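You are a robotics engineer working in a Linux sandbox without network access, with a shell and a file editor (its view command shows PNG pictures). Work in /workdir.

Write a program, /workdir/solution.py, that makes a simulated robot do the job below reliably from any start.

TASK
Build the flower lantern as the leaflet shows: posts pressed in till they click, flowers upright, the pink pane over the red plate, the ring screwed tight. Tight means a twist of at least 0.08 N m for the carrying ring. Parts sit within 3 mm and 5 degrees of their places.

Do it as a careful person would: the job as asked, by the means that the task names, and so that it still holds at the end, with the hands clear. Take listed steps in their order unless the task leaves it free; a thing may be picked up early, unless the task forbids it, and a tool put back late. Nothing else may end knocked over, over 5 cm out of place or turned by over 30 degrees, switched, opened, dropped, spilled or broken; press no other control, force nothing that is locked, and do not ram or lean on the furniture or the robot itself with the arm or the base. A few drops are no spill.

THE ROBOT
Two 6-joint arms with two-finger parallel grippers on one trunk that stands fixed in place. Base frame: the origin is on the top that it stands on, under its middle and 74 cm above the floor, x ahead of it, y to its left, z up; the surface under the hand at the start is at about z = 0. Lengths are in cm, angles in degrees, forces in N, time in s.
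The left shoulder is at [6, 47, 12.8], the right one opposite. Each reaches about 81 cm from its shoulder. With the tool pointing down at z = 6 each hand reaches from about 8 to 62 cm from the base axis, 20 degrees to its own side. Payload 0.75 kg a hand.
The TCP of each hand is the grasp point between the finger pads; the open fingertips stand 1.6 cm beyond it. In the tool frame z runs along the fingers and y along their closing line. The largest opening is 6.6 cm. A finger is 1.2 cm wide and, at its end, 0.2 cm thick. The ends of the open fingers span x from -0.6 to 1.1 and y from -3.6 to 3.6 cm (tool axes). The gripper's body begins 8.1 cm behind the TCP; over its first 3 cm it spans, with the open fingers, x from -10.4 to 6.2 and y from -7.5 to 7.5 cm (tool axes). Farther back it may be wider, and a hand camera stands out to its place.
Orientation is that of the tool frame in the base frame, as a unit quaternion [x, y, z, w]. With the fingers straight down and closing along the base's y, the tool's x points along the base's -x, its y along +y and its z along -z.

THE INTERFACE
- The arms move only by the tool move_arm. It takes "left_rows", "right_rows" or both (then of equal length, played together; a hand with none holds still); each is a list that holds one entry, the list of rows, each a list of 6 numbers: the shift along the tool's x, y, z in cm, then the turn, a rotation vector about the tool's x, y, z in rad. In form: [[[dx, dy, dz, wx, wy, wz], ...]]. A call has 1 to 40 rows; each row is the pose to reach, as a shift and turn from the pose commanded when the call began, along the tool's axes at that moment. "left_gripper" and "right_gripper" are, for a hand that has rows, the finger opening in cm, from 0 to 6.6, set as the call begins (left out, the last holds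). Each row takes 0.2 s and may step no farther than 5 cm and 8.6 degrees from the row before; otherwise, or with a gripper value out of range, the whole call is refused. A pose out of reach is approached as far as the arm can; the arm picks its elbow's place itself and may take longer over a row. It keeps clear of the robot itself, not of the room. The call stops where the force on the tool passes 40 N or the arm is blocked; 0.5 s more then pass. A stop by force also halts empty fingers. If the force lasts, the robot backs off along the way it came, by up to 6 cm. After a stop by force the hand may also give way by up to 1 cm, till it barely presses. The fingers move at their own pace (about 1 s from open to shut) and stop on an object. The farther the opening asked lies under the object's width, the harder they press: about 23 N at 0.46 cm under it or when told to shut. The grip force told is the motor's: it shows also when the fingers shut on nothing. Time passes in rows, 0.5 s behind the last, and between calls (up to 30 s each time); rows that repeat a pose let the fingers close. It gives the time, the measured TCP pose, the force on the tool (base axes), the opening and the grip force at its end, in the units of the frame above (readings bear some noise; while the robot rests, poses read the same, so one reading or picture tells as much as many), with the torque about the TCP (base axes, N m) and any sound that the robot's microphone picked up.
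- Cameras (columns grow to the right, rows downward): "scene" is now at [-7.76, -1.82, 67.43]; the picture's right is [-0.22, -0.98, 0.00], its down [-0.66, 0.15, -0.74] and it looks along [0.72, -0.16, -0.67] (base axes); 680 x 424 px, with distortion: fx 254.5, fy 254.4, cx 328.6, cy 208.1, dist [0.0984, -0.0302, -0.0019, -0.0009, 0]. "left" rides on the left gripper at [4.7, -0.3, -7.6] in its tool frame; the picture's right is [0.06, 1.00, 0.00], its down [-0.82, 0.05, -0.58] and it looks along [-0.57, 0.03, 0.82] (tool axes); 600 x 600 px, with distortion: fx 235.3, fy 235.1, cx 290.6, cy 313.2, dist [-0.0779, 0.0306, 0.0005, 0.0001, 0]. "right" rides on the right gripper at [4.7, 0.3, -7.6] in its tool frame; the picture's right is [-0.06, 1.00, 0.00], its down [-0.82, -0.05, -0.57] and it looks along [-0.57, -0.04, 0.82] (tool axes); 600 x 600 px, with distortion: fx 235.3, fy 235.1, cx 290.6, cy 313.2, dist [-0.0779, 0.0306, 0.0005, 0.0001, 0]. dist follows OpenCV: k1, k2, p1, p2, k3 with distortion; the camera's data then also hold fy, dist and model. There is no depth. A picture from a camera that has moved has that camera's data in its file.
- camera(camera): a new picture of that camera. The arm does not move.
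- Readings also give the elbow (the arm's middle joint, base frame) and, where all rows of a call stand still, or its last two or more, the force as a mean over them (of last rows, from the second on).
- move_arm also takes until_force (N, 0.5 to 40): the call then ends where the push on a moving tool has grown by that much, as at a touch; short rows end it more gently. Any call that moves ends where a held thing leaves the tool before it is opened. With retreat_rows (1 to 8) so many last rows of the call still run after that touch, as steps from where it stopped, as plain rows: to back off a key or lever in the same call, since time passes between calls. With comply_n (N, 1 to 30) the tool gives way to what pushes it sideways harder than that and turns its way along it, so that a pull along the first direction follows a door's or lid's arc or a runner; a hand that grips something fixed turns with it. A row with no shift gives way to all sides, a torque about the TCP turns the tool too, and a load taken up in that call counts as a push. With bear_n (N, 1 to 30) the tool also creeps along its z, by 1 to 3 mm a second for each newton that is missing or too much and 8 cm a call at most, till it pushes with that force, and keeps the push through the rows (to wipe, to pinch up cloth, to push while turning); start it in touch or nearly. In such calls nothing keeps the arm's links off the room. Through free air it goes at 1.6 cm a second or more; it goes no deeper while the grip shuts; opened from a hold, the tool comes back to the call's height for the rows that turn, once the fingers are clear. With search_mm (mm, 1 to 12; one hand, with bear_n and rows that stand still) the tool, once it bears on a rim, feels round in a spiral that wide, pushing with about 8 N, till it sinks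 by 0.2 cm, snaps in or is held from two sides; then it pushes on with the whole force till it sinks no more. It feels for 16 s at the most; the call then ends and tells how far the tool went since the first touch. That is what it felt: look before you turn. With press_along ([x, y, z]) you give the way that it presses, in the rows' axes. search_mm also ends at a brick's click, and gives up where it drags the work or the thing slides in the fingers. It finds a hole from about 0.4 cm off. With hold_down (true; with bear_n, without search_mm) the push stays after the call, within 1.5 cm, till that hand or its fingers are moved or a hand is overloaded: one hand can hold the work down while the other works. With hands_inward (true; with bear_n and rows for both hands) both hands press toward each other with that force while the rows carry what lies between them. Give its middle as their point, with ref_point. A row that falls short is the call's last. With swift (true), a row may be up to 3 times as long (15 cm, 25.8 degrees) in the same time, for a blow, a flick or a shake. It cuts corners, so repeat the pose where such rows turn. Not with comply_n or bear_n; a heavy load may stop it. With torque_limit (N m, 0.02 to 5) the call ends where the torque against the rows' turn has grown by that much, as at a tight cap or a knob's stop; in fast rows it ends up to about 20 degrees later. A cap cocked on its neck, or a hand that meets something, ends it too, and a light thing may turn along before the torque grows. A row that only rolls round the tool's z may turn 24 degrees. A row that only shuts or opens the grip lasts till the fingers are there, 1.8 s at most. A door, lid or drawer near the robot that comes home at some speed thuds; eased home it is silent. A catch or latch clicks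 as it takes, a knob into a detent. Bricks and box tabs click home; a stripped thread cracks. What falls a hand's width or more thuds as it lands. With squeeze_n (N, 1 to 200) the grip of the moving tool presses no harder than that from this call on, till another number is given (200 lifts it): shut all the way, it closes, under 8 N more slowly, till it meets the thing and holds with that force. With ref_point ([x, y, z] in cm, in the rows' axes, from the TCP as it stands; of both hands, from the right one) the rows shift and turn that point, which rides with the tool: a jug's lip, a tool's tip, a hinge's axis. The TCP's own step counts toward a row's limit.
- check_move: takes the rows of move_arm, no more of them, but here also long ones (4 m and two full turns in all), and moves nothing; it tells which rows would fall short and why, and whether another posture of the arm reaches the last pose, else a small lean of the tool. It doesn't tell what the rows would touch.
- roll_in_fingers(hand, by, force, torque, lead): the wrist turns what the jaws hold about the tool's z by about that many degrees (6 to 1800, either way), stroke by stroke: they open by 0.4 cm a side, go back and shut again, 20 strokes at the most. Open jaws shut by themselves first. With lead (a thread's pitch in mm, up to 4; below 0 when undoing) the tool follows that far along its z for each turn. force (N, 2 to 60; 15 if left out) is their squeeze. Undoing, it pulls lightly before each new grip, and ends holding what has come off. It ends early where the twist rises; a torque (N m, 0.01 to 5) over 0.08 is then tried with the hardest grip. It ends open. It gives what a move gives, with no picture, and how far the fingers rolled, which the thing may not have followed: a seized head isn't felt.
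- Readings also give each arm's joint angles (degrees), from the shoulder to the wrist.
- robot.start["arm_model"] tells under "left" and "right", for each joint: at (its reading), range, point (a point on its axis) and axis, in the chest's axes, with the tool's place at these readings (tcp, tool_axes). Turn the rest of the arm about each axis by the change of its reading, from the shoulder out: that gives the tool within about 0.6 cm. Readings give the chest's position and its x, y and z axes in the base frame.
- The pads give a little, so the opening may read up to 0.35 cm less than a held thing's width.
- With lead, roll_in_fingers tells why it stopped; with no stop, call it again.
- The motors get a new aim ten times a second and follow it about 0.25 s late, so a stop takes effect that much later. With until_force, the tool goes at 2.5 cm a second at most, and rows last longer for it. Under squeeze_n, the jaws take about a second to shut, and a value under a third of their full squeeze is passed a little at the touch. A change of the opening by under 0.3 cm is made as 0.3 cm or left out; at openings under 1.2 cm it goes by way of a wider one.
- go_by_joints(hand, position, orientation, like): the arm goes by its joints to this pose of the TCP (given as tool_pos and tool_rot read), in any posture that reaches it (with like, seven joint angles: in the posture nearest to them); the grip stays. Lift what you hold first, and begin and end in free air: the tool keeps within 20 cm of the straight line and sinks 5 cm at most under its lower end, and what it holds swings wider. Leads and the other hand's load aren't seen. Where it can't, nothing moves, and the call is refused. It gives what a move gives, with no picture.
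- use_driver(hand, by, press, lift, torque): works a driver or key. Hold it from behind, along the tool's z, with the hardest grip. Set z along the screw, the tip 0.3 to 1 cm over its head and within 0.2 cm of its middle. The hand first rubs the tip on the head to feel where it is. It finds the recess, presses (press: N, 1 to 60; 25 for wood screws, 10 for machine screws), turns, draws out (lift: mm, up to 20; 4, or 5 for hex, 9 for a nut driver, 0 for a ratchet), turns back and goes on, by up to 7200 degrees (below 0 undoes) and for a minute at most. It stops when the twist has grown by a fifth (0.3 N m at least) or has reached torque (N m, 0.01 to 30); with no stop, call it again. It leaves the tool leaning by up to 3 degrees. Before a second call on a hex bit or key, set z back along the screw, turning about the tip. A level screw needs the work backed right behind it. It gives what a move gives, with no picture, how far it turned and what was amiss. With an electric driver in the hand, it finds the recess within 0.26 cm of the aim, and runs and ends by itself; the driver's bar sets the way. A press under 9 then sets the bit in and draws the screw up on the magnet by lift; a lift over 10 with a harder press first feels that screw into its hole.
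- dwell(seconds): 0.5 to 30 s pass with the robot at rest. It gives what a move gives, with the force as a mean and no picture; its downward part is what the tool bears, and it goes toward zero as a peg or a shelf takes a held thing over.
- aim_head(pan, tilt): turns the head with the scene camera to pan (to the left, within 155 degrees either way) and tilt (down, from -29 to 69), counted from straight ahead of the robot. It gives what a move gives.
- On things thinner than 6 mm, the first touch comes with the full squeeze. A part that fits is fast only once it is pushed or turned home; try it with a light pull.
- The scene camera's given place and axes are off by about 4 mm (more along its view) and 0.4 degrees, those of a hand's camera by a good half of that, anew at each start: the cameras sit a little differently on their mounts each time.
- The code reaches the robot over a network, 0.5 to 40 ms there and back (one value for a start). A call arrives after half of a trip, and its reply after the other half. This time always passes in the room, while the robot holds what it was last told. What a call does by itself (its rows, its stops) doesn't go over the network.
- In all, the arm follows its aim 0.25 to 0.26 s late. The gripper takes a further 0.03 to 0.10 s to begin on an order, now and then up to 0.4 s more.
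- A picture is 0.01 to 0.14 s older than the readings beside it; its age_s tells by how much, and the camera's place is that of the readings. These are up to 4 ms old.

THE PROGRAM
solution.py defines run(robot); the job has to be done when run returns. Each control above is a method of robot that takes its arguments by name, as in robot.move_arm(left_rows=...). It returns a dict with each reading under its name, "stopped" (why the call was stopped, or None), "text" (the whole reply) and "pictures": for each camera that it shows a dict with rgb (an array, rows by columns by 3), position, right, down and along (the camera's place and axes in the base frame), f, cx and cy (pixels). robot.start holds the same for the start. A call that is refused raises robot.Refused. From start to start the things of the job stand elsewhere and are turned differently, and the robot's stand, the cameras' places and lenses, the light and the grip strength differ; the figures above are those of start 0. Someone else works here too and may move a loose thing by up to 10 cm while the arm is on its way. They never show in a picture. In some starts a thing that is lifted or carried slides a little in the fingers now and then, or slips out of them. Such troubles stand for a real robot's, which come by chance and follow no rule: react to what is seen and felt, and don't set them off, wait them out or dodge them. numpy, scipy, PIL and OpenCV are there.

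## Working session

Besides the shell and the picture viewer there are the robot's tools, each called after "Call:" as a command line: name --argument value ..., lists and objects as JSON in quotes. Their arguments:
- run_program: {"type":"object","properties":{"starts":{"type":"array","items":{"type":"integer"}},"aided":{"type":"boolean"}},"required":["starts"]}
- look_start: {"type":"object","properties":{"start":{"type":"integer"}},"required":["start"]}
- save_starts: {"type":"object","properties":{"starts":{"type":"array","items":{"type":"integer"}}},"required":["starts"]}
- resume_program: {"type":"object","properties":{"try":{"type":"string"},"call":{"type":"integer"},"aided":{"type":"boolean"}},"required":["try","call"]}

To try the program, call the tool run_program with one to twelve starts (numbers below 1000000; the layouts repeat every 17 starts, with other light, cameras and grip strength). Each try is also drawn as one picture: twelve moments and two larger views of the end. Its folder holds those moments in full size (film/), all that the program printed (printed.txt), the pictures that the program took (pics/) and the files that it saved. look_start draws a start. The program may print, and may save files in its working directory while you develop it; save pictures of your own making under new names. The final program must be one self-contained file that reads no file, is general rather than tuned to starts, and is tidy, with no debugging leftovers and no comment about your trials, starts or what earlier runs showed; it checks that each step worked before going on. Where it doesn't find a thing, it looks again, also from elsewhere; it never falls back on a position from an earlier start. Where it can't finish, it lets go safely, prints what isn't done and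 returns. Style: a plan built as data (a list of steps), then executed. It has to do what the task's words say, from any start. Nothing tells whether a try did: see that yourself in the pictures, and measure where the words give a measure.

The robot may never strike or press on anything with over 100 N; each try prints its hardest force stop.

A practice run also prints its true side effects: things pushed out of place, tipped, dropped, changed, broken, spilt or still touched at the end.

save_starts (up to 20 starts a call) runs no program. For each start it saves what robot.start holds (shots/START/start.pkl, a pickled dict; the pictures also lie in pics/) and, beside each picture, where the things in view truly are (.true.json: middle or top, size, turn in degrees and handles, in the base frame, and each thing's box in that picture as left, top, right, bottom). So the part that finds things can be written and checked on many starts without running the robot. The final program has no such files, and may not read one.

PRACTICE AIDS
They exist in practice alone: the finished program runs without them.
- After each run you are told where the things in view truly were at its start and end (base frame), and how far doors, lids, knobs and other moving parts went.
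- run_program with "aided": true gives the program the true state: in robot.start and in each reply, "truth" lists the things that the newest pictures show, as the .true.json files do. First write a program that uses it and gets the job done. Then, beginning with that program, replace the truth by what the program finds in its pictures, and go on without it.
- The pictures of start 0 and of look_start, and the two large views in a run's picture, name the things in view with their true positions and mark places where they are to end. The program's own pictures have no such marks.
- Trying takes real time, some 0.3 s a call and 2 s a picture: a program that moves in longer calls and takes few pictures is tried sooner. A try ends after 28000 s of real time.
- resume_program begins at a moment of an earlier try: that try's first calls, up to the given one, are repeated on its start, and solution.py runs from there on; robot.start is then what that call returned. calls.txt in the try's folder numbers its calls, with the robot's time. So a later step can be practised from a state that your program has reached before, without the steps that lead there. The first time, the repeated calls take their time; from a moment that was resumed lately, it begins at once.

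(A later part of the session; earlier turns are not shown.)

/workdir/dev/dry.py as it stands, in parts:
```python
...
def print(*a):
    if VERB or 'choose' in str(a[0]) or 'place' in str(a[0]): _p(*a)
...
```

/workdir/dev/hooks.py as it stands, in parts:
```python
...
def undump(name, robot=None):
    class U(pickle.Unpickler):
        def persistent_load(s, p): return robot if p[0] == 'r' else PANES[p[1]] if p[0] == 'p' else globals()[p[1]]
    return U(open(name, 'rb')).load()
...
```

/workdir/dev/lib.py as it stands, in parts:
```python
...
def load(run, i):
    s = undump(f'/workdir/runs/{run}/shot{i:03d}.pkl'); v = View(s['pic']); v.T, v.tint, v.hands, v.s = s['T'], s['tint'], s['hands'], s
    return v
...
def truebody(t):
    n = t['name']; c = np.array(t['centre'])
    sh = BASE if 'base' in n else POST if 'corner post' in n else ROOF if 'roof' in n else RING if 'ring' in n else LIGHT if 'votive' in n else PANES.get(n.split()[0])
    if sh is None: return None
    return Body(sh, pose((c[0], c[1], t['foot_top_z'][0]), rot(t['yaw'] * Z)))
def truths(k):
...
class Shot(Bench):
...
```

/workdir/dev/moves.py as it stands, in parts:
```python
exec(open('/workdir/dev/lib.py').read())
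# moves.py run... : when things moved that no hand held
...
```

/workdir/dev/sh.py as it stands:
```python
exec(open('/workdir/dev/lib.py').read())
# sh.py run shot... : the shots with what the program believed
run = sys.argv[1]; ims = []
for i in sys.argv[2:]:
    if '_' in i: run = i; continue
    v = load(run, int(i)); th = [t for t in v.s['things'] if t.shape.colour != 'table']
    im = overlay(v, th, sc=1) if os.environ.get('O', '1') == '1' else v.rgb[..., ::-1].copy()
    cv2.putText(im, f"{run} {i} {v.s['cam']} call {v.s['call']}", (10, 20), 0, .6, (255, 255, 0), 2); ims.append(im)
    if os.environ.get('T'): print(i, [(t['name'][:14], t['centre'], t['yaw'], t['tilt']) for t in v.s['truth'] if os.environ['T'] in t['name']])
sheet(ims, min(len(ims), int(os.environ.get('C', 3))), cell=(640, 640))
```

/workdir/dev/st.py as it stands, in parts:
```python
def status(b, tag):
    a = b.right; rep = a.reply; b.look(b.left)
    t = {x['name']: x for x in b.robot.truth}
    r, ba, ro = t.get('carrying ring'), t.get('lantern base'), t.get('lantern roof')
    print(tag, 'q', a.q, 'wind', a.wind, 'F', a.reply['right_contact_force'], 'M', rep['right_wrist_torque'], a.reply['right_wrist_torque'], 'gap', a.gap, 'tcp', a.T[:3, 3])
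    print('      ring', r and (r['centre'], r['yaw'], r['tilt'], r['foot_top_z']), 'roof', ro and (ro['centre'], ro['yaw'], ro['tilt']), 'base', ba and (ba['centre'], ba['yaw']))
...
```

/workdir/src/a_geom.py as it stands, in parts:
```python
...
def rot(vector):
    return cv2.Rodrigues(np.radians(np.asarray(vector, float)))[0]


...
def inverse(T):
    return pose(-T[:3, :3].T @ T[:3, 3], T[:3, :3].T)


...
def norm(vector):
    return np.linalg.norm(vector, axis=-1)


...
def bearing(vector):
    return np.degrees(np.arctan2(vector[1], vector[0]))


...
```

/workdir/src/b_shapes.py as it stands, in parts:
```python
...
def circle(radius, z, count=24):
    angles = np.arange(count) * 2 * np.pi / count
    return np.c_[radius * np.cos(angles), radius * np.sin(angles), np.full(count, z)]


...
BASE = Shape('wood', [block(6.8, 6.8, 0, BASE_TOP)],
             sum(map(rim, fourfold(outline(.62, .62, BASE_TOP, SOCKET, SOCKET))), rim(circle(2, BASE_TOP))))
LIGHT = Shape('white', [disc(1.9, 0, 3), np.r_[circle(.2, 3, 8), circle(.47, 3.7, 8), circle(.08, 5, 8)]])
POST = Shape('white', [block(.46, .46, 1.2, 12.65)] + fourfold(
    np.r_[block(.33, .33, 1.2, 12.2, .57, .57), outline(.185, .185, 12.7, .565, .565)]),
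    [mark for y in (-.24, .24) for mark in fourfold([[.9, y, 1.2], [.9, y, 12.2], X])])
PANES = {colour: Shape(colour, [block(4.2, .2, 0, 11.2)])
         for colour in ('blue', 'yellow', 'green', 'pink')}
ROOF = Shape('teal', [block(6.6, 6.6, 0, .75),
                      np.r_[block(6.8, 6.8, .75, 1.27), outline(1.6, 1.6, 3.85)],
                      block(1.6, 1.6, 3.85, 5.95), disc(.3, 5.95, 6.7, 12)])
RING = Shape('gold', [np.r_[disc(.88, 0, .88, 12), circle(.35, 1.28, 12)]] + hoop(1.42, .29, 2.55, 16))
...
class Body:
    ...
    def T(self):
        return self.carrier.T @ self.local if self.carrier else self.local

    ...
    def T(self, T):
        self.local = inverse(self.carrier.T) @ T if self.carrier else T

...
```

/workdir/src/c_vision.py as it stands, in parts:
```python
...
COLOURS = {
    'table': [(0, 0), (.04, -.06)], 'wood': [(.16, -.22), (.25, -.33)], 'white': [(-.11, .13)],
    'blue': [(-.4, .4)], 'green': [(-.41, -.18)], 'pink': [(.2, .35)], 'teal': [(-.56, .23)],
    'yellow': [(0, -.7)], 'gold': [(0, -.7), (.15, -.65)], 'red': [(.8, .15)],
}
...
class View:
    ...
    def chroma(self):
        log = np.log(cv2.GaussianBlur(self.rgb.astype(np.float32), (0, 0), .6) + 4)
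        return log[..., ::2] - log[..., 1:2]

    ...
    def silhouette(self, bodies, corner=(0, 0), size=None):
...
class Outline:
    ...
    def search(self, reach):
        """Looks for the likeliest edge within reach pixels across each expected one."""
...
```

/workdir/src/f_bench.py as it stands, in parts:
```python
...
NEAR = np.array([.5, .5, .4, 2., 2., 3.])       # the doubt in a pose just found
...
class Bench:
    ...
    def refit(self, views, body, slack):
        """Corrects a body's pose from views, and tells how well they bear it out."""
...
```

View /workdir/v/a.png

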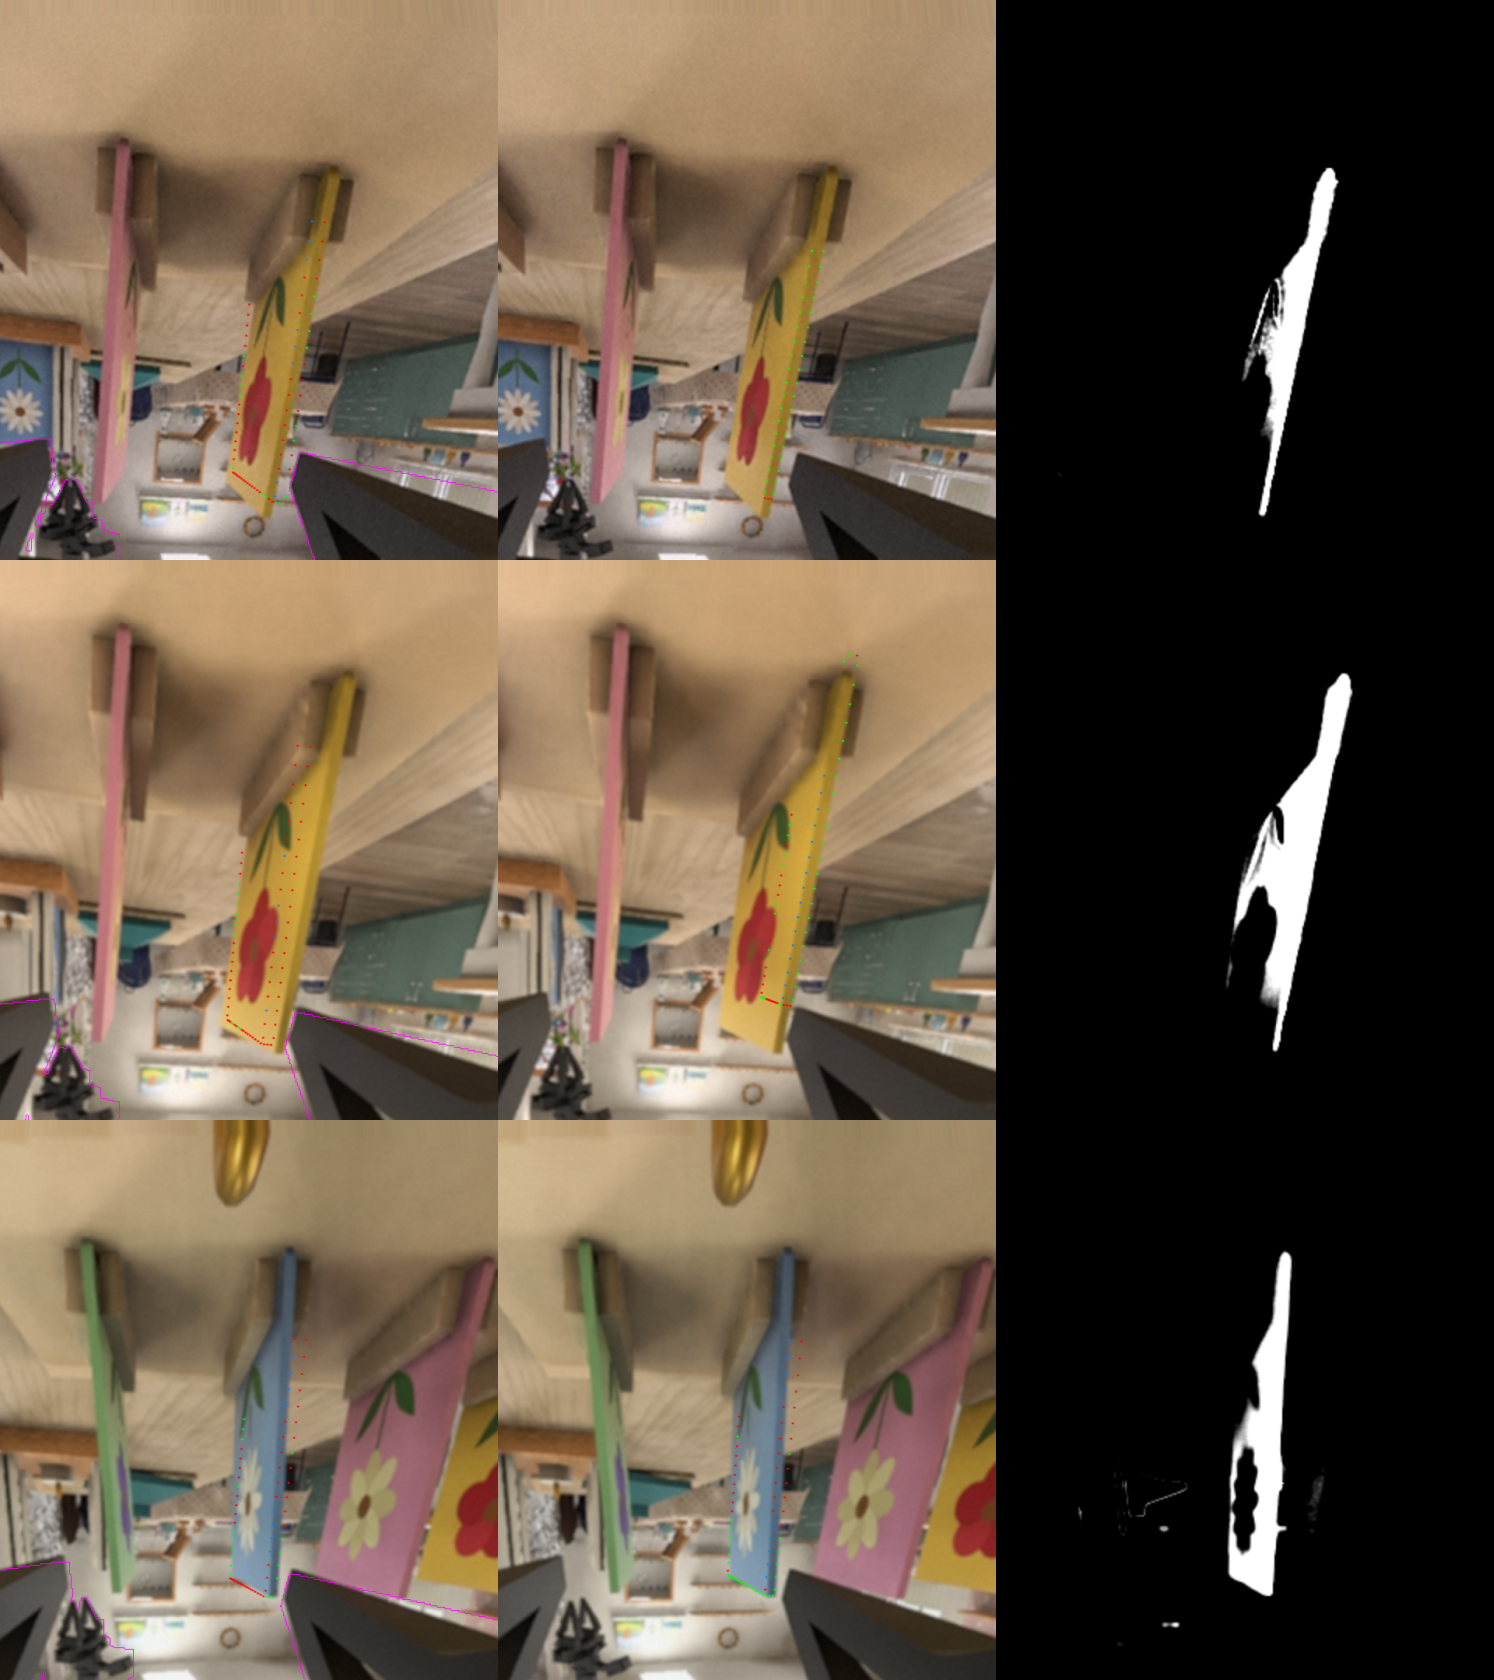

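```bash
cd /workdir && python dev/sh.py 032_start17 31 37 032_start27 84 83 85 86
```

```text
(no output)
```

View /workdir/v/a.png

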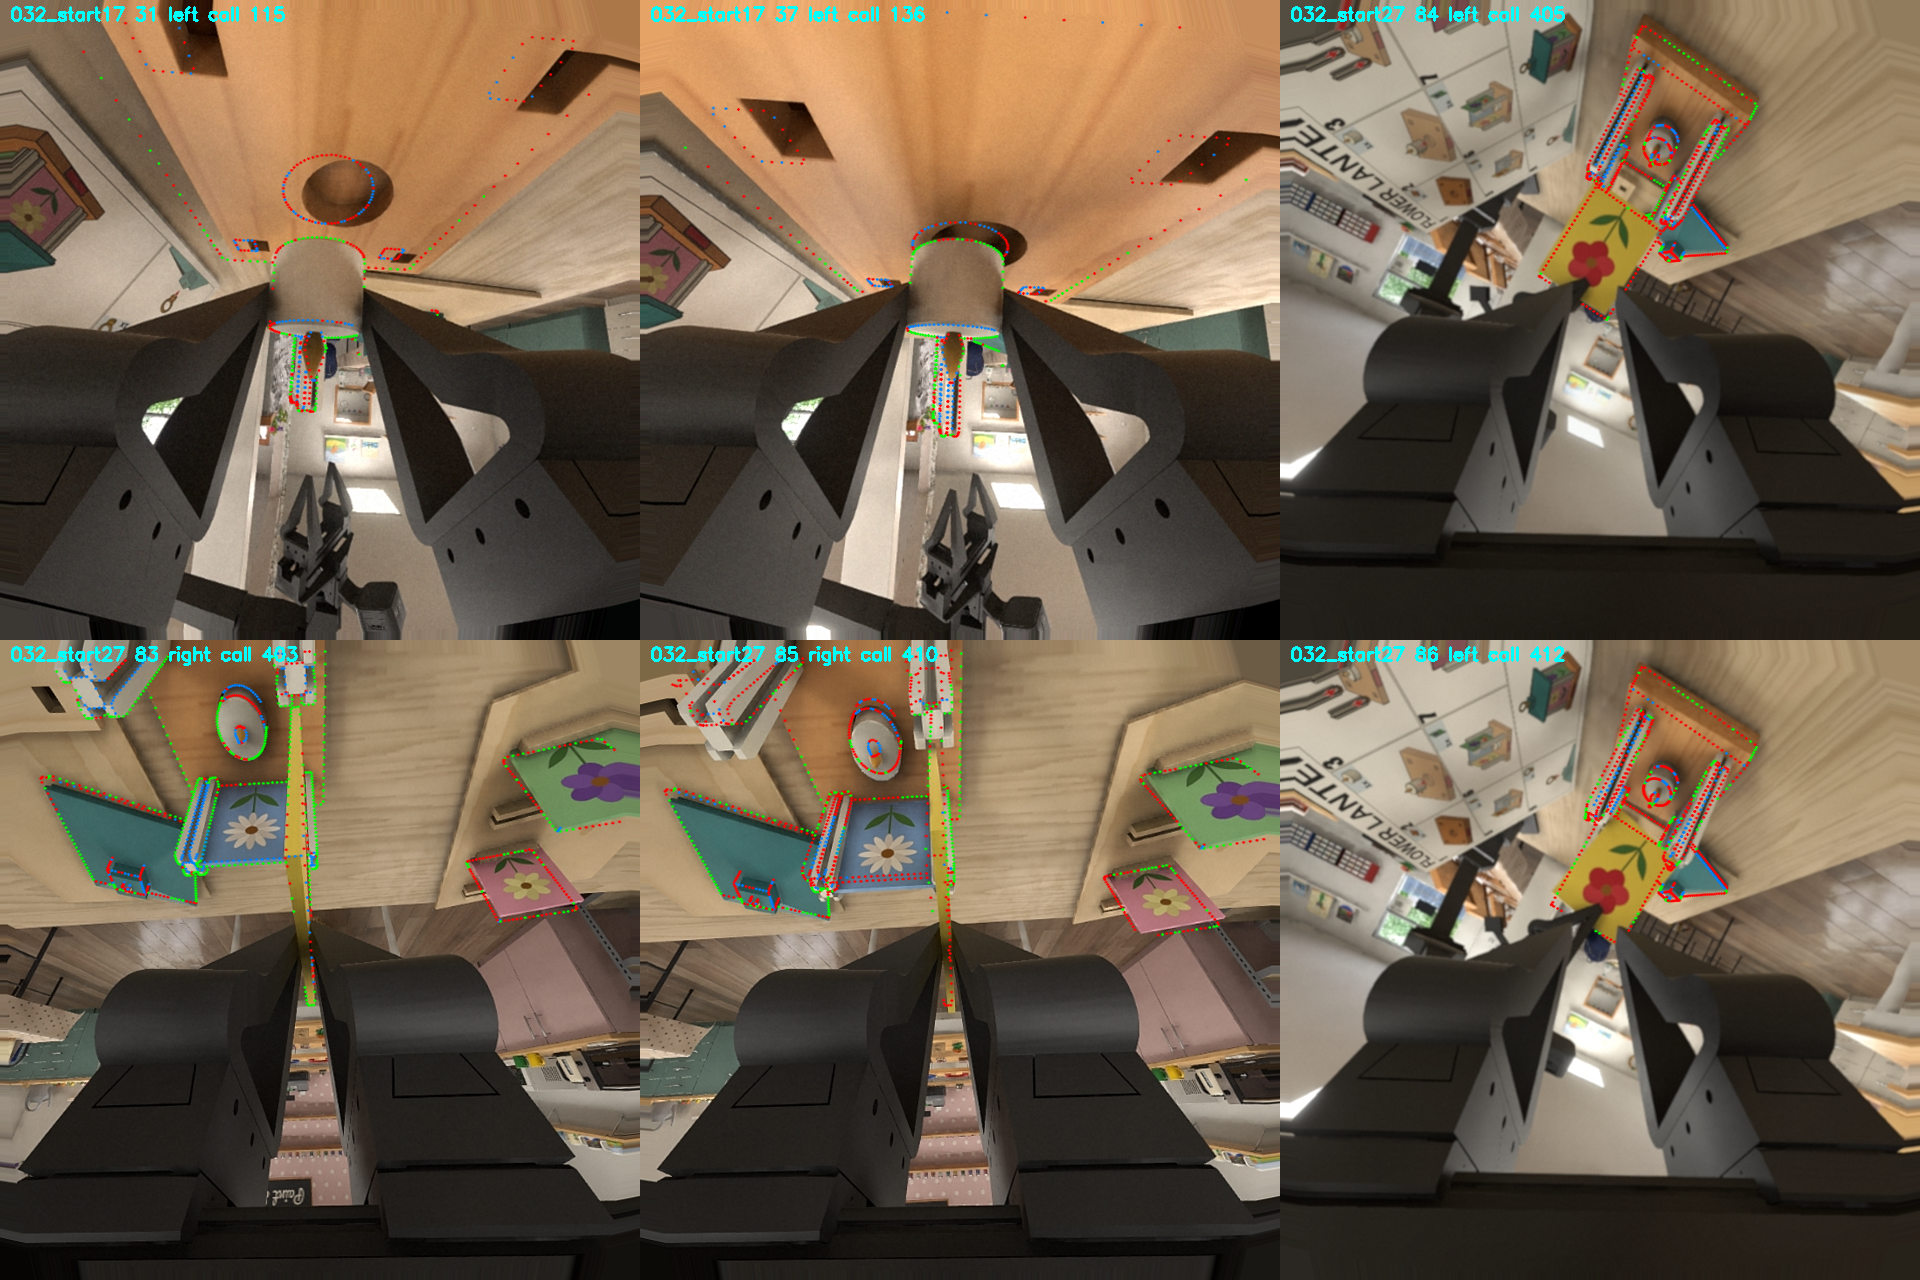

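```bash
cd /workdir && cat > dev/errs.py <<'EOF'
import re, glob, sys, numpy as np
np.set_printoptions(precision=2, suppress=True, linewidth=200)
for f in sorted(sum((glob.glob('/workdir/runs/%s*/log.txt' % a) for a in sys.argv[1:]), [])):
    out = {}; step = []
    for l in open(f):
        m = re.match(r'  rel (\w+) \[(.*?)\] lean \S+ err \[(.*?)\]', l)
        if m:
            d, e = (np.array(x.split(), float) for x in m.group(2, 3))
            if abs(e).max() < 3 and (d[2] > 15 or m[1] == 'white' and d[2] > 7): out.setdefault((m[1], int(np.round(d[0] / 4.7)), int(np.round(d[1] / 4.7))), []).append(e)
    print(f.split('/')[-2], ' '.join('%s%+d%+d:%s' % (k[0][:2], k[1], k[2], (np.median(v, 0) * 100).round().astype(int)) for k, v in out.items() if k[0] != 'white' or k[1]).replace('  ', ' ').replace('[ ', '['))
EOF
python dev/errs.py 032
```

```text
032_start17 wh+1+1:[5 -20 70] wh+1-1:[4 -24 55] wh-1+1:[2 -6 65] wh-1-1:[1 -18 50] bl-1+0:[-9 -45  3] ye+0-1:[-14 -16 -11] gr+0+1:[-8 -16  4] pi+1+0:[-12 -45 12] te+0+0:[-11 22  2] go+0+0:[-5 -37 15]
032_start18 wh+1+1:[1 7 58] wh+1-1:[2 2 63] wh-1+1:[4 6 66] wh-1-1:[0 8 66] bl+1+0:[-2 8 -2] ye+0+1:[17 3 1] gr+0-1:[31 14 3] pi-1+0:[4 19 9] te+0+0:[2 8 0] go+0+0:[14 11 -7]
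032_start19 wh+1+1:[9 -8 62] wh+1-1:[3 -13 60] wh-1+1:[-2 0 66] wh-1-1:[-14  2 59] bl+1+0:[9 -9 -1] ye+0+1:[-8 -10  7] gr+0-1:[-5 -11 -5] pi-1+0:[2 7 6] te+0+0:[2 6 3] go+0+0:[-2 16 -6]
032_start22 wh+1+1:[18 -4 64] wh+1-1:[-2 -11 61] wh-1+1:[11 2 64] wh-1-1:[4 6 64] bl-1+0:[6 6 5] ye+0-1:[-3 -4 1] gr+0+1:[21 -5 -1] pi+1+0:[5 -4 4] te+0+0:[7 -9 0] go+0+0:[8 4 -7]
032_start23 wh+1+1:[2 17 58] wh+1-1:[-3 13 65] wh-1+1:[2 18 56] wh-1-1:[-3 5 60] bl+0-1:[-4 -4 -1] ye+1+0:[14 21 -2] gr-1+0:[14 30 9] pi+0+1:[6 5 2] te+0+0:[12 23 6] go+0+0:[-4 -7 -5]
032_start25 wh+1+1:[4 -9 61] wh+1-1:[5 -11 56] wh-1+1:[6 -2 60] wh-1-1:[-1 -5 69] bl+0+1:[22 -17  4]
032_start27 wh+1+1:[-9 20 53] wh+1-1:[16 17 51] wh-1+1:[1 3 69] wh-1-1:[4 9 80] bl+1+0:[17 38 0] ye+0+1:[34 22 -4]
032_start29 wh+1+1:[2 -2 59] wh+1-1:[-10 -8 66] wh-1+1:[-1 7 64] wh-1-1:[-21 -8 44] bl+1+0:[-12 -5  3] ye+0+1:[-11 -21  7] gr+0-1:[-17 -18 -1] pi-1+0:[-5 14 4] te+0+0:[-10 -2  6] go+0+0:[-21  3 -2]
032_start30 wh+1+1:[9 -14 58] wh+1-1:[4 -14 64] wh-1+1:[7 -7 70] wh-1-1:[4 -7 69] bl+0+1:[33 -11  7] ye-1+0:[18 -3 6] gr+1+0:[22 -4 0] pi+0-1:[25 -8 -1] te+0+0:[17 -15  2] go+0+0:[11 -31 -4]
032_start31 wh+1+1:[12 2 56] wh+1-1:[9 -2 62] wh-1+1:[15 4 60] wh-1-1:[12 -5 63] bl-1+0:[26 16 7] ye+0-1:[14 -21 -3] gr+0+1:[16 -26  3] pi+1+0:[23 7 -3] te+0+0:[22 8 2] go+0+0:[8 -6 -10]
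032_start32 wh+1+1:[-8 -16 71] wh+1-1:[-16 -20 60] wh-1+1:[-13 -3 58] wh-1-1:[-17 -12 57] bl+1+0:[-27 -21 15]
032_start33 wh+1+1:[-10 -8 70] wh+1-1:[-6 -7 69] wh-1+1:[-18 -12 58] wh-1-1:[-5 -9 58] bl+0+1:[-13 -8  1] ye-1+0:[-8 -5 3] gr+1+0:[-19  3  5] pi+0-1:[-11 -10 -2] te+0+0:[-12 -12 -8] go+0+0:[-24 -17 -1]
```

```bash
cd /workdir && for s in 17 23 19; do echo "## $s"; sed -n '/^== above_ring/,/^== ring\|^Trouble/p' runs/032_start$s/log.txt | grep -E "rel gold|nut|dip|turned|Trouble" | awk '/rel gold/{sub(/.*lean/,"lean"); sub(/base.*/,""); r=$0; next} /nut/{print $0, r; next} {print substr($0,1,60)}' | head -42; done
```

```text
## 17
  nut [-0.64  0.13  0.03] lean 2.4 err [ 0.25 -0.19 -0.09] tilt 1 foot [19.9, 24.2] 
  nut [-0.13  0.72  0.89] lean 11.4 err [ 0.29 -0.12 -0.06] tilt 1 foot [20.7, 25.1] 
  dip [0.07 0.07 0.09] [-0.9, -0.9, 6.2] [-0.03  1.15  0.61 
  turned [ 1.34 -1.37 -0.43] [-13.0, -12.3, -8.2] [ 0.06  0.
  nut [ 1.76 -1.76 -0.49] lean 11.0 err [-0.01 -0.2  -0.24] tilt 5 foot [19.3, 24.0] 
  nut [ 1.79 -1.98  0.55] lean 16.7 err [-0.06 -0.2  -0.26] tilt 4 foot [20.4, 25.0] 
  nut [-0.48  0.42  0.64] lean 15.8 err [ 0.14  0.   -0.15] tilt 4 foot [20.4, 24.9] 
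  dip [ 0.26 -0.16 -0.27] [-8.1, -10.6, 0.8] [ 0.42  0.91  0
  turned [ 1.08 -2.04 -0.77] [-7.6, -7.3, -3.2] [-0.01  0.48
  nut [ 1.58 -2.72 -0.6 ] lean 16.9 err [ 0.07 -0.55 -0.22] tilt 15 foot [18.9, 24.1] 
  nut [ 1.49 -2.69  0.32] lean 16.7 err [-0.15 -0.32 -0.17] tilt 15 foot [19.8, 25.0] 
  nut [-0.73  0.75  0.9 ] lean 22.0 err [ 0.02 -0.25 -0.06] tilt 14 foot [20.2, 25.3] 
  dip [ 0.24 -0.04 -0.18] [-11.1, -12.0, -2.9] [ 0.22  0.91 
  turned [ 1.56 -2.26 -0.78] [4.0, 5.5, 4.5] [ 0.05  0.4   0
  nut [ 2.08 -2.82 -0.66] lean 25.7 err [ 0.05 -0.63 -0.2 ] tilt 26 foot [18.6, 24.1] 
  nut [ 1.91 -2.94  0.33] lean 26.2 err [-0.21 -0.37 -0.17] tilt 26 foot [19.6, 25.1] 
  nut [-0.56  0.58  0.89] lean 30.1 err [-0.04 -0.26  0.09] tilt 25 foot [19.8, 25.2] 
  dip [ 0.24  0.01 -0.09] [3.5, 2.2, 8.0] [ 0.24  1.11  0.3 
  turned [ 0.86  0.37 -0.13] [-1.6, -1.0, 1.4] [0.   1.   0.
  nut [ 1.03 -0.79  0.08] lean 22.6 err [-0.35 -0.71  0.1 ] tilt 36 foot [19.0, 24.6] 
  nut [ 1.14 -0.43  0.54] lean 13.0 err [-0.37 -0.37  0.15] tilt 37 foot [19.5, 25.1] 
  nut [0.11 0.65 0.94] lean 31.5 err [ 0.14 -0.63  0.31] tilt 38 foot [19.5, 25.2] 
  dip [-0.28  0.33 -0.07] [-6.8, -5.8, 2.7] [-0.2   1.34 -0.
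  turned [ 0.59 -2.29 -0.51] [-2.3, -2.7, 0.3] [-0.07  0.89 
  nut [ 1.12 -2.84 -0.45] lean 32.5 err [-0.12 -0.46  0.18] tilt 45 foot [18.2, 23.8] 
  nut [ 1.53 -2.78  0.46] lean 29.7 err [ 0.18 -0.29  0.16] tilt 44 foot [19.1, 24.8] 
  nut [-0.31  0.48  0.98] lean 41.4 err [-0.14 -0.63  0.34] tilt 44 foot [19.3, 24.9] 
  dip [ 0.16 -0.05 -0.09] [0.9, 1.8, 7.5] [0.1  1.23 0.08 0.
  turned [ 2.   -2.24 -0.75] [-2.4, -2.9, -0.9] [-0.13  0.42
  nut [ 2.5  -2.82 -0.58] lean 43.6 err [ 0.25 -0.48 -0.09] tilt 76 foot [18.6, 23.2] 
  nut [ 2.42 -2.85  0.47] lean 45.6 err [ 0.12 -0.41  0.03] tilt 76 foot [19.5, 24.0] 
  nut [-0.78  0.58  1.21] lean 56.9 err [-0.45 -0.35  0.33] tilt 75 foot [19.6, 24.2] 
  dip [-0.12 -0.09  0.2 ] [-7.2, -6.5, 5.1] [-0.    1.85 -0.
  turned [ 2.13 -2.46  0.2 ] [-5.5, -2.9, 8.0] [-0.43  1.58 
  nut [ 2.55 -2.85  0.49] lean 56.1 err [ 0.2  -0.46  0.54] tilt 83 foot [18.9, 23.0] 
  nut [ 2.46 -2.72  0.65] lean 55.5 err [ 0.16 -0.27  0.72] tilt 83 foot [18.9, 23.0] 
  nut [-0.14  0.31  0.74] lean 56.6 err [-0.29 -0.56  0.77] tilt 83 foot [19.0, 23.1] 
  dip [ 0.19 -0.49  0.63] [-10.7, -9.5, 7.7] [ 0.16  2.01  0
  turned [ 2.85 -2.84 -0.64] [1.2, 0.0, 0.8] [ 0.58  0.77 -0
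  nut [ 2.72 -2.82 -0.51] lean 56.5 err [-0.07  0.12  0.88] tilt 85 foot [17.6, 21.6] 
  nut [ 2.66 -2.95  0.24] lean 55.6 err [-0.16  0.19  0.76] tilt 85 foot [18.5, 22.4] 
Trouble in trying to set the ring on its stud: the thread do
## 23
  nut [ 0.49 -0.2   0.72] lean 4.8 err [-0.1   0.38 -0.01] tilt 2 foot [20.5, 24.9] 
  nut [-0.03 -0.01  0.71] lean 4.0 err [-0.09  0.35 -0.01] tilt 2 foot [20.5, 24.9] 
  dip [ 0.07 -0.09  0.02] [5.0, 5.1, 12.6] [ 0.13  1.5  -0.1
  turned [ 0.15 -0.11  0.03] [-0.4, -0.7, 5.7] [ 0.12  1.28 
  nut [-0.01  0.1   0.  ] lean 4.8 err [ 0.13 -0.12 -0.03] tilt 1 foot [19.8, 24.2] 
  nut [-0.07 -0.03  0.5 ] lean 4.6 err [ 0.13 -0.2  -0.13] tilt 1 foot [20.4, 24.7] 
  nut [ 0.2  -0.31  0.66] lean 4.5 err [-0.1   0.3  -0.06] tilt 2 foot [20.4, 24.9] 
  dip [0.22 0.22 0.04] [-11.9, -12.7, 0.1] [ 0.07  0.79  1.1
  turned [ 0.69 -0.21  0.05] [-5.1, -8.5, 2.8] [ 0.61  0.65 
  nut [0.42 0.06 0.03] lean 3.8 err [-0.04 -0.08 -0.1 ] tilt 1 foot [19.9, 24.3] 
  nut [0.59 0.36 0.49] lean 4.4 err [-0.   -0.07 -0.03] tilt 1 foot [20.3, 24.7] 
  nut [0.11 0.02 0.75] lean 5.8 err [ 0.02  0.31 -0.08] tilt 2 foot [20.5, 25.0] 
  dip [-0.19 -0.17  0.06] [0.4, 1.0, 11.3] [ 0.05  1.67 -0.3
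  turned [-0.32 -0.    0.04] [8.3, 10.4, 17.7] [-0.28  1.47 
  nut [-0.49  0.27 -0.05] lean 3.0 err [ 0.14 -0.25 -0.07] tilt 2 foot [19.8, 24.2] 
  nut [-0.73  0.09  0.17] lean 3.2 err [ 0.11 -0.12 -0.05] tilt 2 foot [20.0, 24.4] 
  nut [ 0.19 -0.35  0.27] lean 4.2 err [-0.06  0.3  -0.05] tilt 2 foot [20.0, 24.5] 
  dip [ 0.01  0.15 -0.11] [-7.5, -7.0, 2.4] [-0.13  0.88  0.
  turned [ 0.32 -0.12 -0.24] [8.9, 8.2, 13.5] [ 0.32  0.7   
  nut [ 0.08 -0.14 -0.32] lean 4.2 err [-0.06 -0.19 -0.15] tilt 1 foot [19.6, 23.9] 
## 19
  nut [-0.13  0.61  1.24] lean 0.9 err [-0.07  0.29 -0.08] tilt 3 foot [21.0, 25.5] 
  nut [-0.    0.05  0.83] lean 1.6 err [-0.07  0.35  0.01] tilt 1 foot [20.7, 25.0] 
  dip [-0.23  0.06  0.04] [-10.0, -10.9, -1.9] [-0.15  1.57 
  turned [-0.13 -0.23 -0.35] [15.1, 15.7, 15.5] [-0.24  1.36
  nut [ 0.06 -0.21 -0.3 ] lean 4.8 err [ 0.03  0.02 -0.03] tilt 0 foot [19.6, 23.9] 
```

```bash
cd /workdir && cat > dev/t.py <<'EOF'
exec(open('/workdir/dev/lib.py').read())
import re
for run in sorted(glob.glob('/workdir/runs/032_*')):
    txt = open(run + '/log.txt').read(); run = os.path.basename(run)
    if 'above_ring' not in txt or run == '032_start17': continue
    part = txt[txt.index('== above_ring'):txt.index('== ring')]
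    print('##', run)
    for l in part.split('\n'):
        m = re.search(r'refit gold \[(\d+), (\d+)\]', l)
        if m:
            s = undump(f'/workdir/runs/{run}/shot{int(m[2]):03d}.pkl'); t = {x['name']: x for x in s['truth']}
            r, ro = t['carrying ring'], t['lantern roof']; a = s['arms']['right']
            tr = np.r_[np.subtract(r['centre'], ro['centre'])[:2], r['foot_top_z'][0] - 19.85]
            base = [x for x in s['things'] if x.shape is BASE][0]
            loc = (inverse(a['T']) @ a['load'].T)[:3, 3]
        if l.startswith('  nut'):
            est = np.array(l[7:-1].split(), float); est = rot(bearing(base.T[:3, 0]) * Z) @ est
            print('   true', tr, 'tilt', r['tilt'], 'est', est, 'err', est - tr, 'local', loc)
        if l.startswith('  dip') or l.startswith('  turned'): print('     ', l.split(']')[0] + ']')
EOF
python dev/t.py | head -120
```

```text
## 032_start18
   true [0.3  0.4  0.85] tilt 2 est [0.19 0.56 0.87] err [-0.11  0.16  0.02] local [ 0.03 -0.02  3.01]
   true [ 0.   -0.2   0.65] tilt 3 est [-0.02 -0.    0.66] err [-0.02  0.2   0.01] local [-0.27 -0.    3.03]
        dip [ 0.03 -0.39 -0.06]
        turned [ 0.02 -0.42 -0.06]
   true [-0.4  -0.1  -0.15] tilt 6 est [-0.17 -0.41  0.  ] err [ 0.23 -0.31  0.15] local [-0.27 -0.02  3.03]
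   true [-0.4  -0.3   0.25] tilt 6 est [-0.15 -0.6   0.3 ] err [ 0.25 -0.3   0.05] local [-0.38 -0.    2.96]
   true [ 0.5  -0.3   0.55] tilt 4 est [ 0.44 -0.07  0.66] err [-0.06  0.23  0.11] local [-0.34  0.03  2.99]
        dip [ 0.03 -0.04 -0.  ]
        turned [ 0.44 -0.28 -0.2 ]
   true [ 0.    0.   -0.25] tilt 0 est [ 0.07 -0.19 -0.29] err [ 0.07 -0.19 -0.04] local [-0.34 -0.    2.96]
## 032_start19
   true [-0.1   0.5   1.15] tilt 3 est [-0.13  0.61  1.24] err [-0.03  0.11  0.09] local [-0.08 -0.01  3.19]
   true [ 0.1  -0.2   0.85] tilt 1 est [-0.    0.05  0.83] err [-0.1   0.25 -0.02] local [-0.22 -0.08  3.16]
        dip [-0.23  0.06  0.04]
        turned [-0.13 -0.23 -0.35]
   true [ 0.    0.   -0.25] tilt 0 est [ 0.06 -0.21 -0.3 ] err [ 0.06 -0.21 -0.05] local [-0.21 -0.13  3.13]
## 032_start22
   true [0.4  0.   1.45] tilt 2 est [0.35 0.07 1.47] err [-0.05  0.07  0.02] local [ 0.09 -0.03  3.2 ]
   true [ 0.2  -0.1   0.75] tilt 1 est [ 0.08 -0.01  0.73] err [-0.12  0.09 -0.02] local [-0.07 -0.13  2.77]
        dip [-0.06 -0.02 -0.02]
        turned [ 0.01 -0.27 -0.35]
   true [ 0.    0.   -0.25] tilt 0 est [ 0.03 -0.21 -0.32] err [ 0.03 -0.21 -0.07] local [-0.09 -0.11  2.82]
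## 032_start23
   true [ 0.7  -0.4   0.65] tilt 2 est [ 0.49 -0.19  0.72] err [-0.21  0.21  0.07] local [ 0.1  -0.05  3.33]
   true [ 0.1  -0.2   0.65] tilt 2 est [-0.03 -0.01  0.71] err [-0.13  0.19  0.06] local [-0.04 -0.04  3.38]
        dip [ 0.07 -0.09  0.02]
        turned [ 0.15 -0.11  0.03]
   true [-0.1   0.2  -0.05] tilt 1 est [-0.01  0.1   0.  ] err [ 0.09 -0.1   0.05] local [-0.05 -0.06  3.41]
   true [-0.2   0.1   0.55] tilt 1 est [-0.07 -0.03  0.5 ] err [ 0.13 -0.13 -0.05] local [-0.08 -0.01  3.44]
   true [ 0.4  -0.5   0.55] tilt 2 est [ 0.21 -0.31  0.66] err [-0.19  0.19  0.11] local [-0.09 -0.03  3.46]
        dip [0.22 0.22 0.04]
        turned [ 0.69 -0.21  0.05]
   true [0.4  0.1  0.05] tilt 1 est [0.42 0.07 0.03] err [ 0.02 -0.03 -0.02] local [-0.06 -0.04  3.38]
   true [0.5  0.3  0.45] tilt 1 est [0.58 0.37 0.49] err [0.08 0.07 0.04] local [ 0.07 -0.02  3.43]
   true [ 0.2  -0.1   0.65] tilt 2 est [0.11 0.02 0.75] err [-0.09  0.12  0.1 ] local [ 0.11 -0.01  3.43]
        dip [-0.19 -0.17  0.06]
        turned [-0.32 -0.    0.04]
   true [-0.6   0.4  -0.05] tilt 2 est [-0.5   0.26 -0.05] err [ 0.1  -0.14  0.  ] local [-0.05 -0.05  3.38]
   true [-0.8   0.1   0.15] tilt 2 est [-0.73  0.07  0.17] err [ 0.07 -0.03  0.02] local [-0.03 -0.04  3.47]
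   true [ 0.4  -0.5   0.15] tilt 2 est [ 0.2  -0.35  0.27] err [-0.2   0.15  0.12] local [0.05 0.02 3.41]
        dip [ 0.01  0.15 -0.11]
        turned [ 0.32 -0.12 -0.24]
   true [ 0.    0.1  -0.25] tilt 1 est [ 0.08 -0.14 -0.32] err [ 0.08 -0.24 -0.07] local [-0.02 -0.02  3.36]
## 032_start29
   true [0.6  0.2  0.55] tilt 1 est [0.58 0.28 0.61] err [-0.02  0.08  0.06] local [0.07 0.15 3.07]
   true [-0.1   0.    0.45] tilt 1 est [-0.1   0.07  0.53] err [-0.    0.07  0.08] local [-0.08 -0.09  3.25]
        dip [0.2  0.12 0.06]
        turned [ 0.14 -0.19 -0.31]
   true [ 0.    0.   -0.25] tilt 0 est [ 0.06 -0.08 -0.3 ] err [ 0.06 -0.08 -0.05] local [-0.07 -0.12  3.24]
## 032_start30
   true [-0.1   0.3   1.25] tilt 2 est [-0.12  0.42  1.23] err [-0.02  0.12 -0.02] local [-0.05 -0.13  3.29]
   true [ 0.   -0.2   0.45] tilt 2 est [ 0.02 -0.04  0.48] err [0.02 0.16 0.03] local [-0.31 -0.12  2.99]
        dip [ 0.14  0.06 -0.01]
        turned [ 0.53 -0.75 -0.01]
   true [ 0.4  -0.3  -0.05] tilt 5 est [ 0.66 -0.57 -0.02] err [ 0.26 -0.27  0.03] local [-0.31 -0.17  3.  ]
   true [ 0.4  -0.2   0.55] tilt 5 est [ 0.67 -0.47  0.58] err [ 0.27 -0.27  0.03] local [-0.41 -0.07  3.04]
   true [ 0.1  -0.4   0.65] tilt 4 est [-0.02 -0.23  0.72] err [-0.12  0.17  0.07] local [-0.37 -0.13  2.97]
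        dip [-0.03  0.07 -0.17]
        turned [ 0.26 -0.39 -0.23]
   true [ 0.    0.   -0.25] tilt 0 est [ 0.1  -0.16 -0.31] err [ 0.1  -0.16 -0.06] local [-0.36 -0.05  2.89]
## 032_start31
   true [0.2  0.   1.25] tilt 1 est [0.15 0.04 1.29] err [-0.05  0.04  0.04] local [ 0.08 -0.07  3.13]
   true [ 0.1  -0.1   0.65] tilt 0 est [ 0.11 -0.04  0.64] err [ 0.01  0.06 -0.01] local [-0.17 -0.06  2.89]
        dip [-0.1  -0.06  0.03]
        turned [-0.04 -0.08 -0.02]
   true [-0.2   0.3  -0.05] tilt 3 est [-0.18  0.07  0.01] err [ 0.02 -0.23  0.06] local [-0.15 -0.06  2.9 ]
   true [-0.2   0.1   0.35] tilt 2 est [-0.2  -0.05  0.31] err [ 0.   -0.15 -0.04] local [-0.2  -0.07  2.9 ]
   true [ 0.1  -0.3   0.85] tilt 2 est [ 0.08 -0.15  0.84] err [-0.02  0.15 -0.01] local [-0.18 -0.08  2.94]
        dip [0.16 0.2  0.04]
        turned [ 0.55 -0.27  0.03]
   true [0.4  0.   0.05] tilt 1 est [ 0.42 -0.14  0.02] err [ 0.02 -0.14 -0.03] local [-0.18 -0.08  2.9 ]
   true [0.3  0.1  0.35] tilt 0 est [ 0.39 -0.05  0.4 ] err [ 0.09 -0.15  0.05] local [-0.2  -0.07  2.91]
   true [ 0.2  -0.4   0.55] tilt 0 est [ 0.09 -0.27  0.53] err [-0.11  0.13 -0.02] local [-0.16 -0.07  2.87]
        dip [-0.03 -0.09  0.05]
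        turned [ 0.32 -0.39 -0.29]
   true [ 0.    0.   -0.25] tilt 0 est [ 0.08 -0.18 -0.28] err [ 0.08 -0.18 -0.03] local [-0.22 -0.05  2.9 ]
## 032_start33
   true [ 0.5  -0.5   1.25] tilt 1 est [ 0.46 -0.41  1.31] err [-0.04  0.09  0.06] local [ 0.4  -0.15  3.44]
   true [ 0.2  -0.1   0.65] tilt 2 est [ 0.07 -0.02  0.66] err [-0.13  0.08  0.01] local [ 0.14 -0.07  3.2 ]
        dip [ 0.05 -0.15  0.06]
        turned [-0.22  0.08  0.04]
   true [-0.2   0.3   0.05] tilt 1 est [-0.15  0.12  0.05] err [ 0.05 -0.18  0.  ] local [ 0.15 -0.07  3.21]
   true [-0.4   0.1   0.45] tilt 1 est [-0.35 -0.01  0.48] err [ 0.05 -0.11  0.03] local [ 0.12 -0.1   3.21]
   true [ 0.   -0.1   0.45] tilt 2 est [-0.12 -0.01  0.54] err [-0.12  0.09  0.09] local [ 0.16 -0.08  3.15]
        dip [ 0.    0.08 -0.21]
        turned [ 0.   -0.11 -0.26]
   true [-0.1   0.1  -0.25] tilt 0 est [ 0.05 -0.12 -0.3 ] err [ 0.15 -0.22 -0.05] local [ 0.14 -0.09  3.2 ]
```

```bash
cd /workdir && cat > dev/cases.py <<'EOF'
exec(open('/workdir/dev/lib.py').read())
import re
def cases(*runs):
    "(kind, run, shots, colour, logged place)"
    out = []
    for run in sorted(sum((glob.glob('/workdir/runs/%s*' % a) for a in runs), [])):
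        lines = open(run + '/log.txt').read().split('\n'); run = os.path.basename(run)
        for i, l in enumerate(lines):
            m = re.match(r'  examine (\d+) trust (\S+) (\w+) \[(.*?)\]', l)
            if m: out.append(('E', run, [int(m[1])], m[3], np.array(m[4].split(), float)))
            m = re.match(r'  rel (\w+) \[(.*?)\]', l)
            if m:
                for k in (1, 2):
                    n = re.match(r'  refit \w+ \[(.*?)\]', lines[i - k])
                    if n: out.append(('C', run, [int(x) for x in n[1].split(',')], m[1], np.array(m[2].split(), float))); break
    return out
def setup(case):
    kind, run, shots, colour, place = case
    views = [load(run, i) for i in shots]; b = Shot(views[0])
    for v, i in zip(views, shots): v.number = i
    pool = [x for x in b.things if x.shape.colour == colour]
    body = min(pool, key=lambda x: norm(x.T[:3, 3] - place) if kind == 'E' else norm(x.middle - b.base.middle - place))
    return b, views, body
def name(body): return {BASE: 'base', POST: 'post', LIGHT: 'light', ROOF: 'roof', RING: 'ring'}.get(body.shape, body.shape.colour)
if __name__ == '__main__' and sys.argv[0].endswith('cases.py'):
    cs = cases('032'); print(collections.Counter((c[0], c[3], len(c[2])) for c in cs))
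EOF
python dev/cases.py
cat > dev/t.py <<'EOF'
exec(open('/workdir/dev/cases.py').read())
# chroma of the panes' faces as the hand cameras see them
pts = {}
for c in cases('032'):
    if c[0] != 'E' or c[3] not in PANES or c[1] in ('032_start25', '032_start32'): continue
    b, (v,), body = setup(c)
    if b.refit([v], body, NEAR) < .88: continue
    m = cv2.erode(v.silhouette([body]), np.ones((5, 5), np.uint8)) & ~cv2.dilate(v.silhouette(v.hands + b.holders), np.ones((9, 9), np.uint8)) & v.valid
    ch = (v.chroma() - v.tint)[m > 0]; pts.setdefault(c[3], []).append(ch[::max(1, len(ch) // 600)])
img = np.full((900, 1100, 3), 255, np.uint8); cols = dict(blue=(255, 0, 0), yellow=(0, 190, 220), green=(0, 160, 0), pink=(200, 100, 255))
px = lambda p: (int(450 + p[0] * 600), int(400 - p[1] * 450))
for k, v in pts.items():
    for p in np.vstack(v): cv2.circle(img, px(p), 0, cols[k])
for k, ss in COLOURS.items():
    for s in ss: cv2.circle(img, px(s), 5, (0, 0, 0), 2); cv2.putText(img, k, px(s), 0, .6, (0, 0, 0), 1)
cv2.imwrite('v/a.png', img)
EOF
python dev/t.py > /dev/null
```

```text
Counter({('C', 'white', 1): 259, ('C', 'gold', 2): 90, ('E', 'white', 1): 66, ('C', 'blue', 2): 54, ('C', 'yellow', 2): 50, ('C', 'pink', 2): 39, ('C', 'teal', 2): 39, ('C', 'green', 2): 36, ('E', 'yellow', 1): 27, ('E', 'blue', 1): 26, ('E', 'gold', 1): 26, ('E', 'wood', 1): 25, ('E', 'green', 1): 19, ('E', 'pink', 1): 18, ('E', 'teal', 1): 9})
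```

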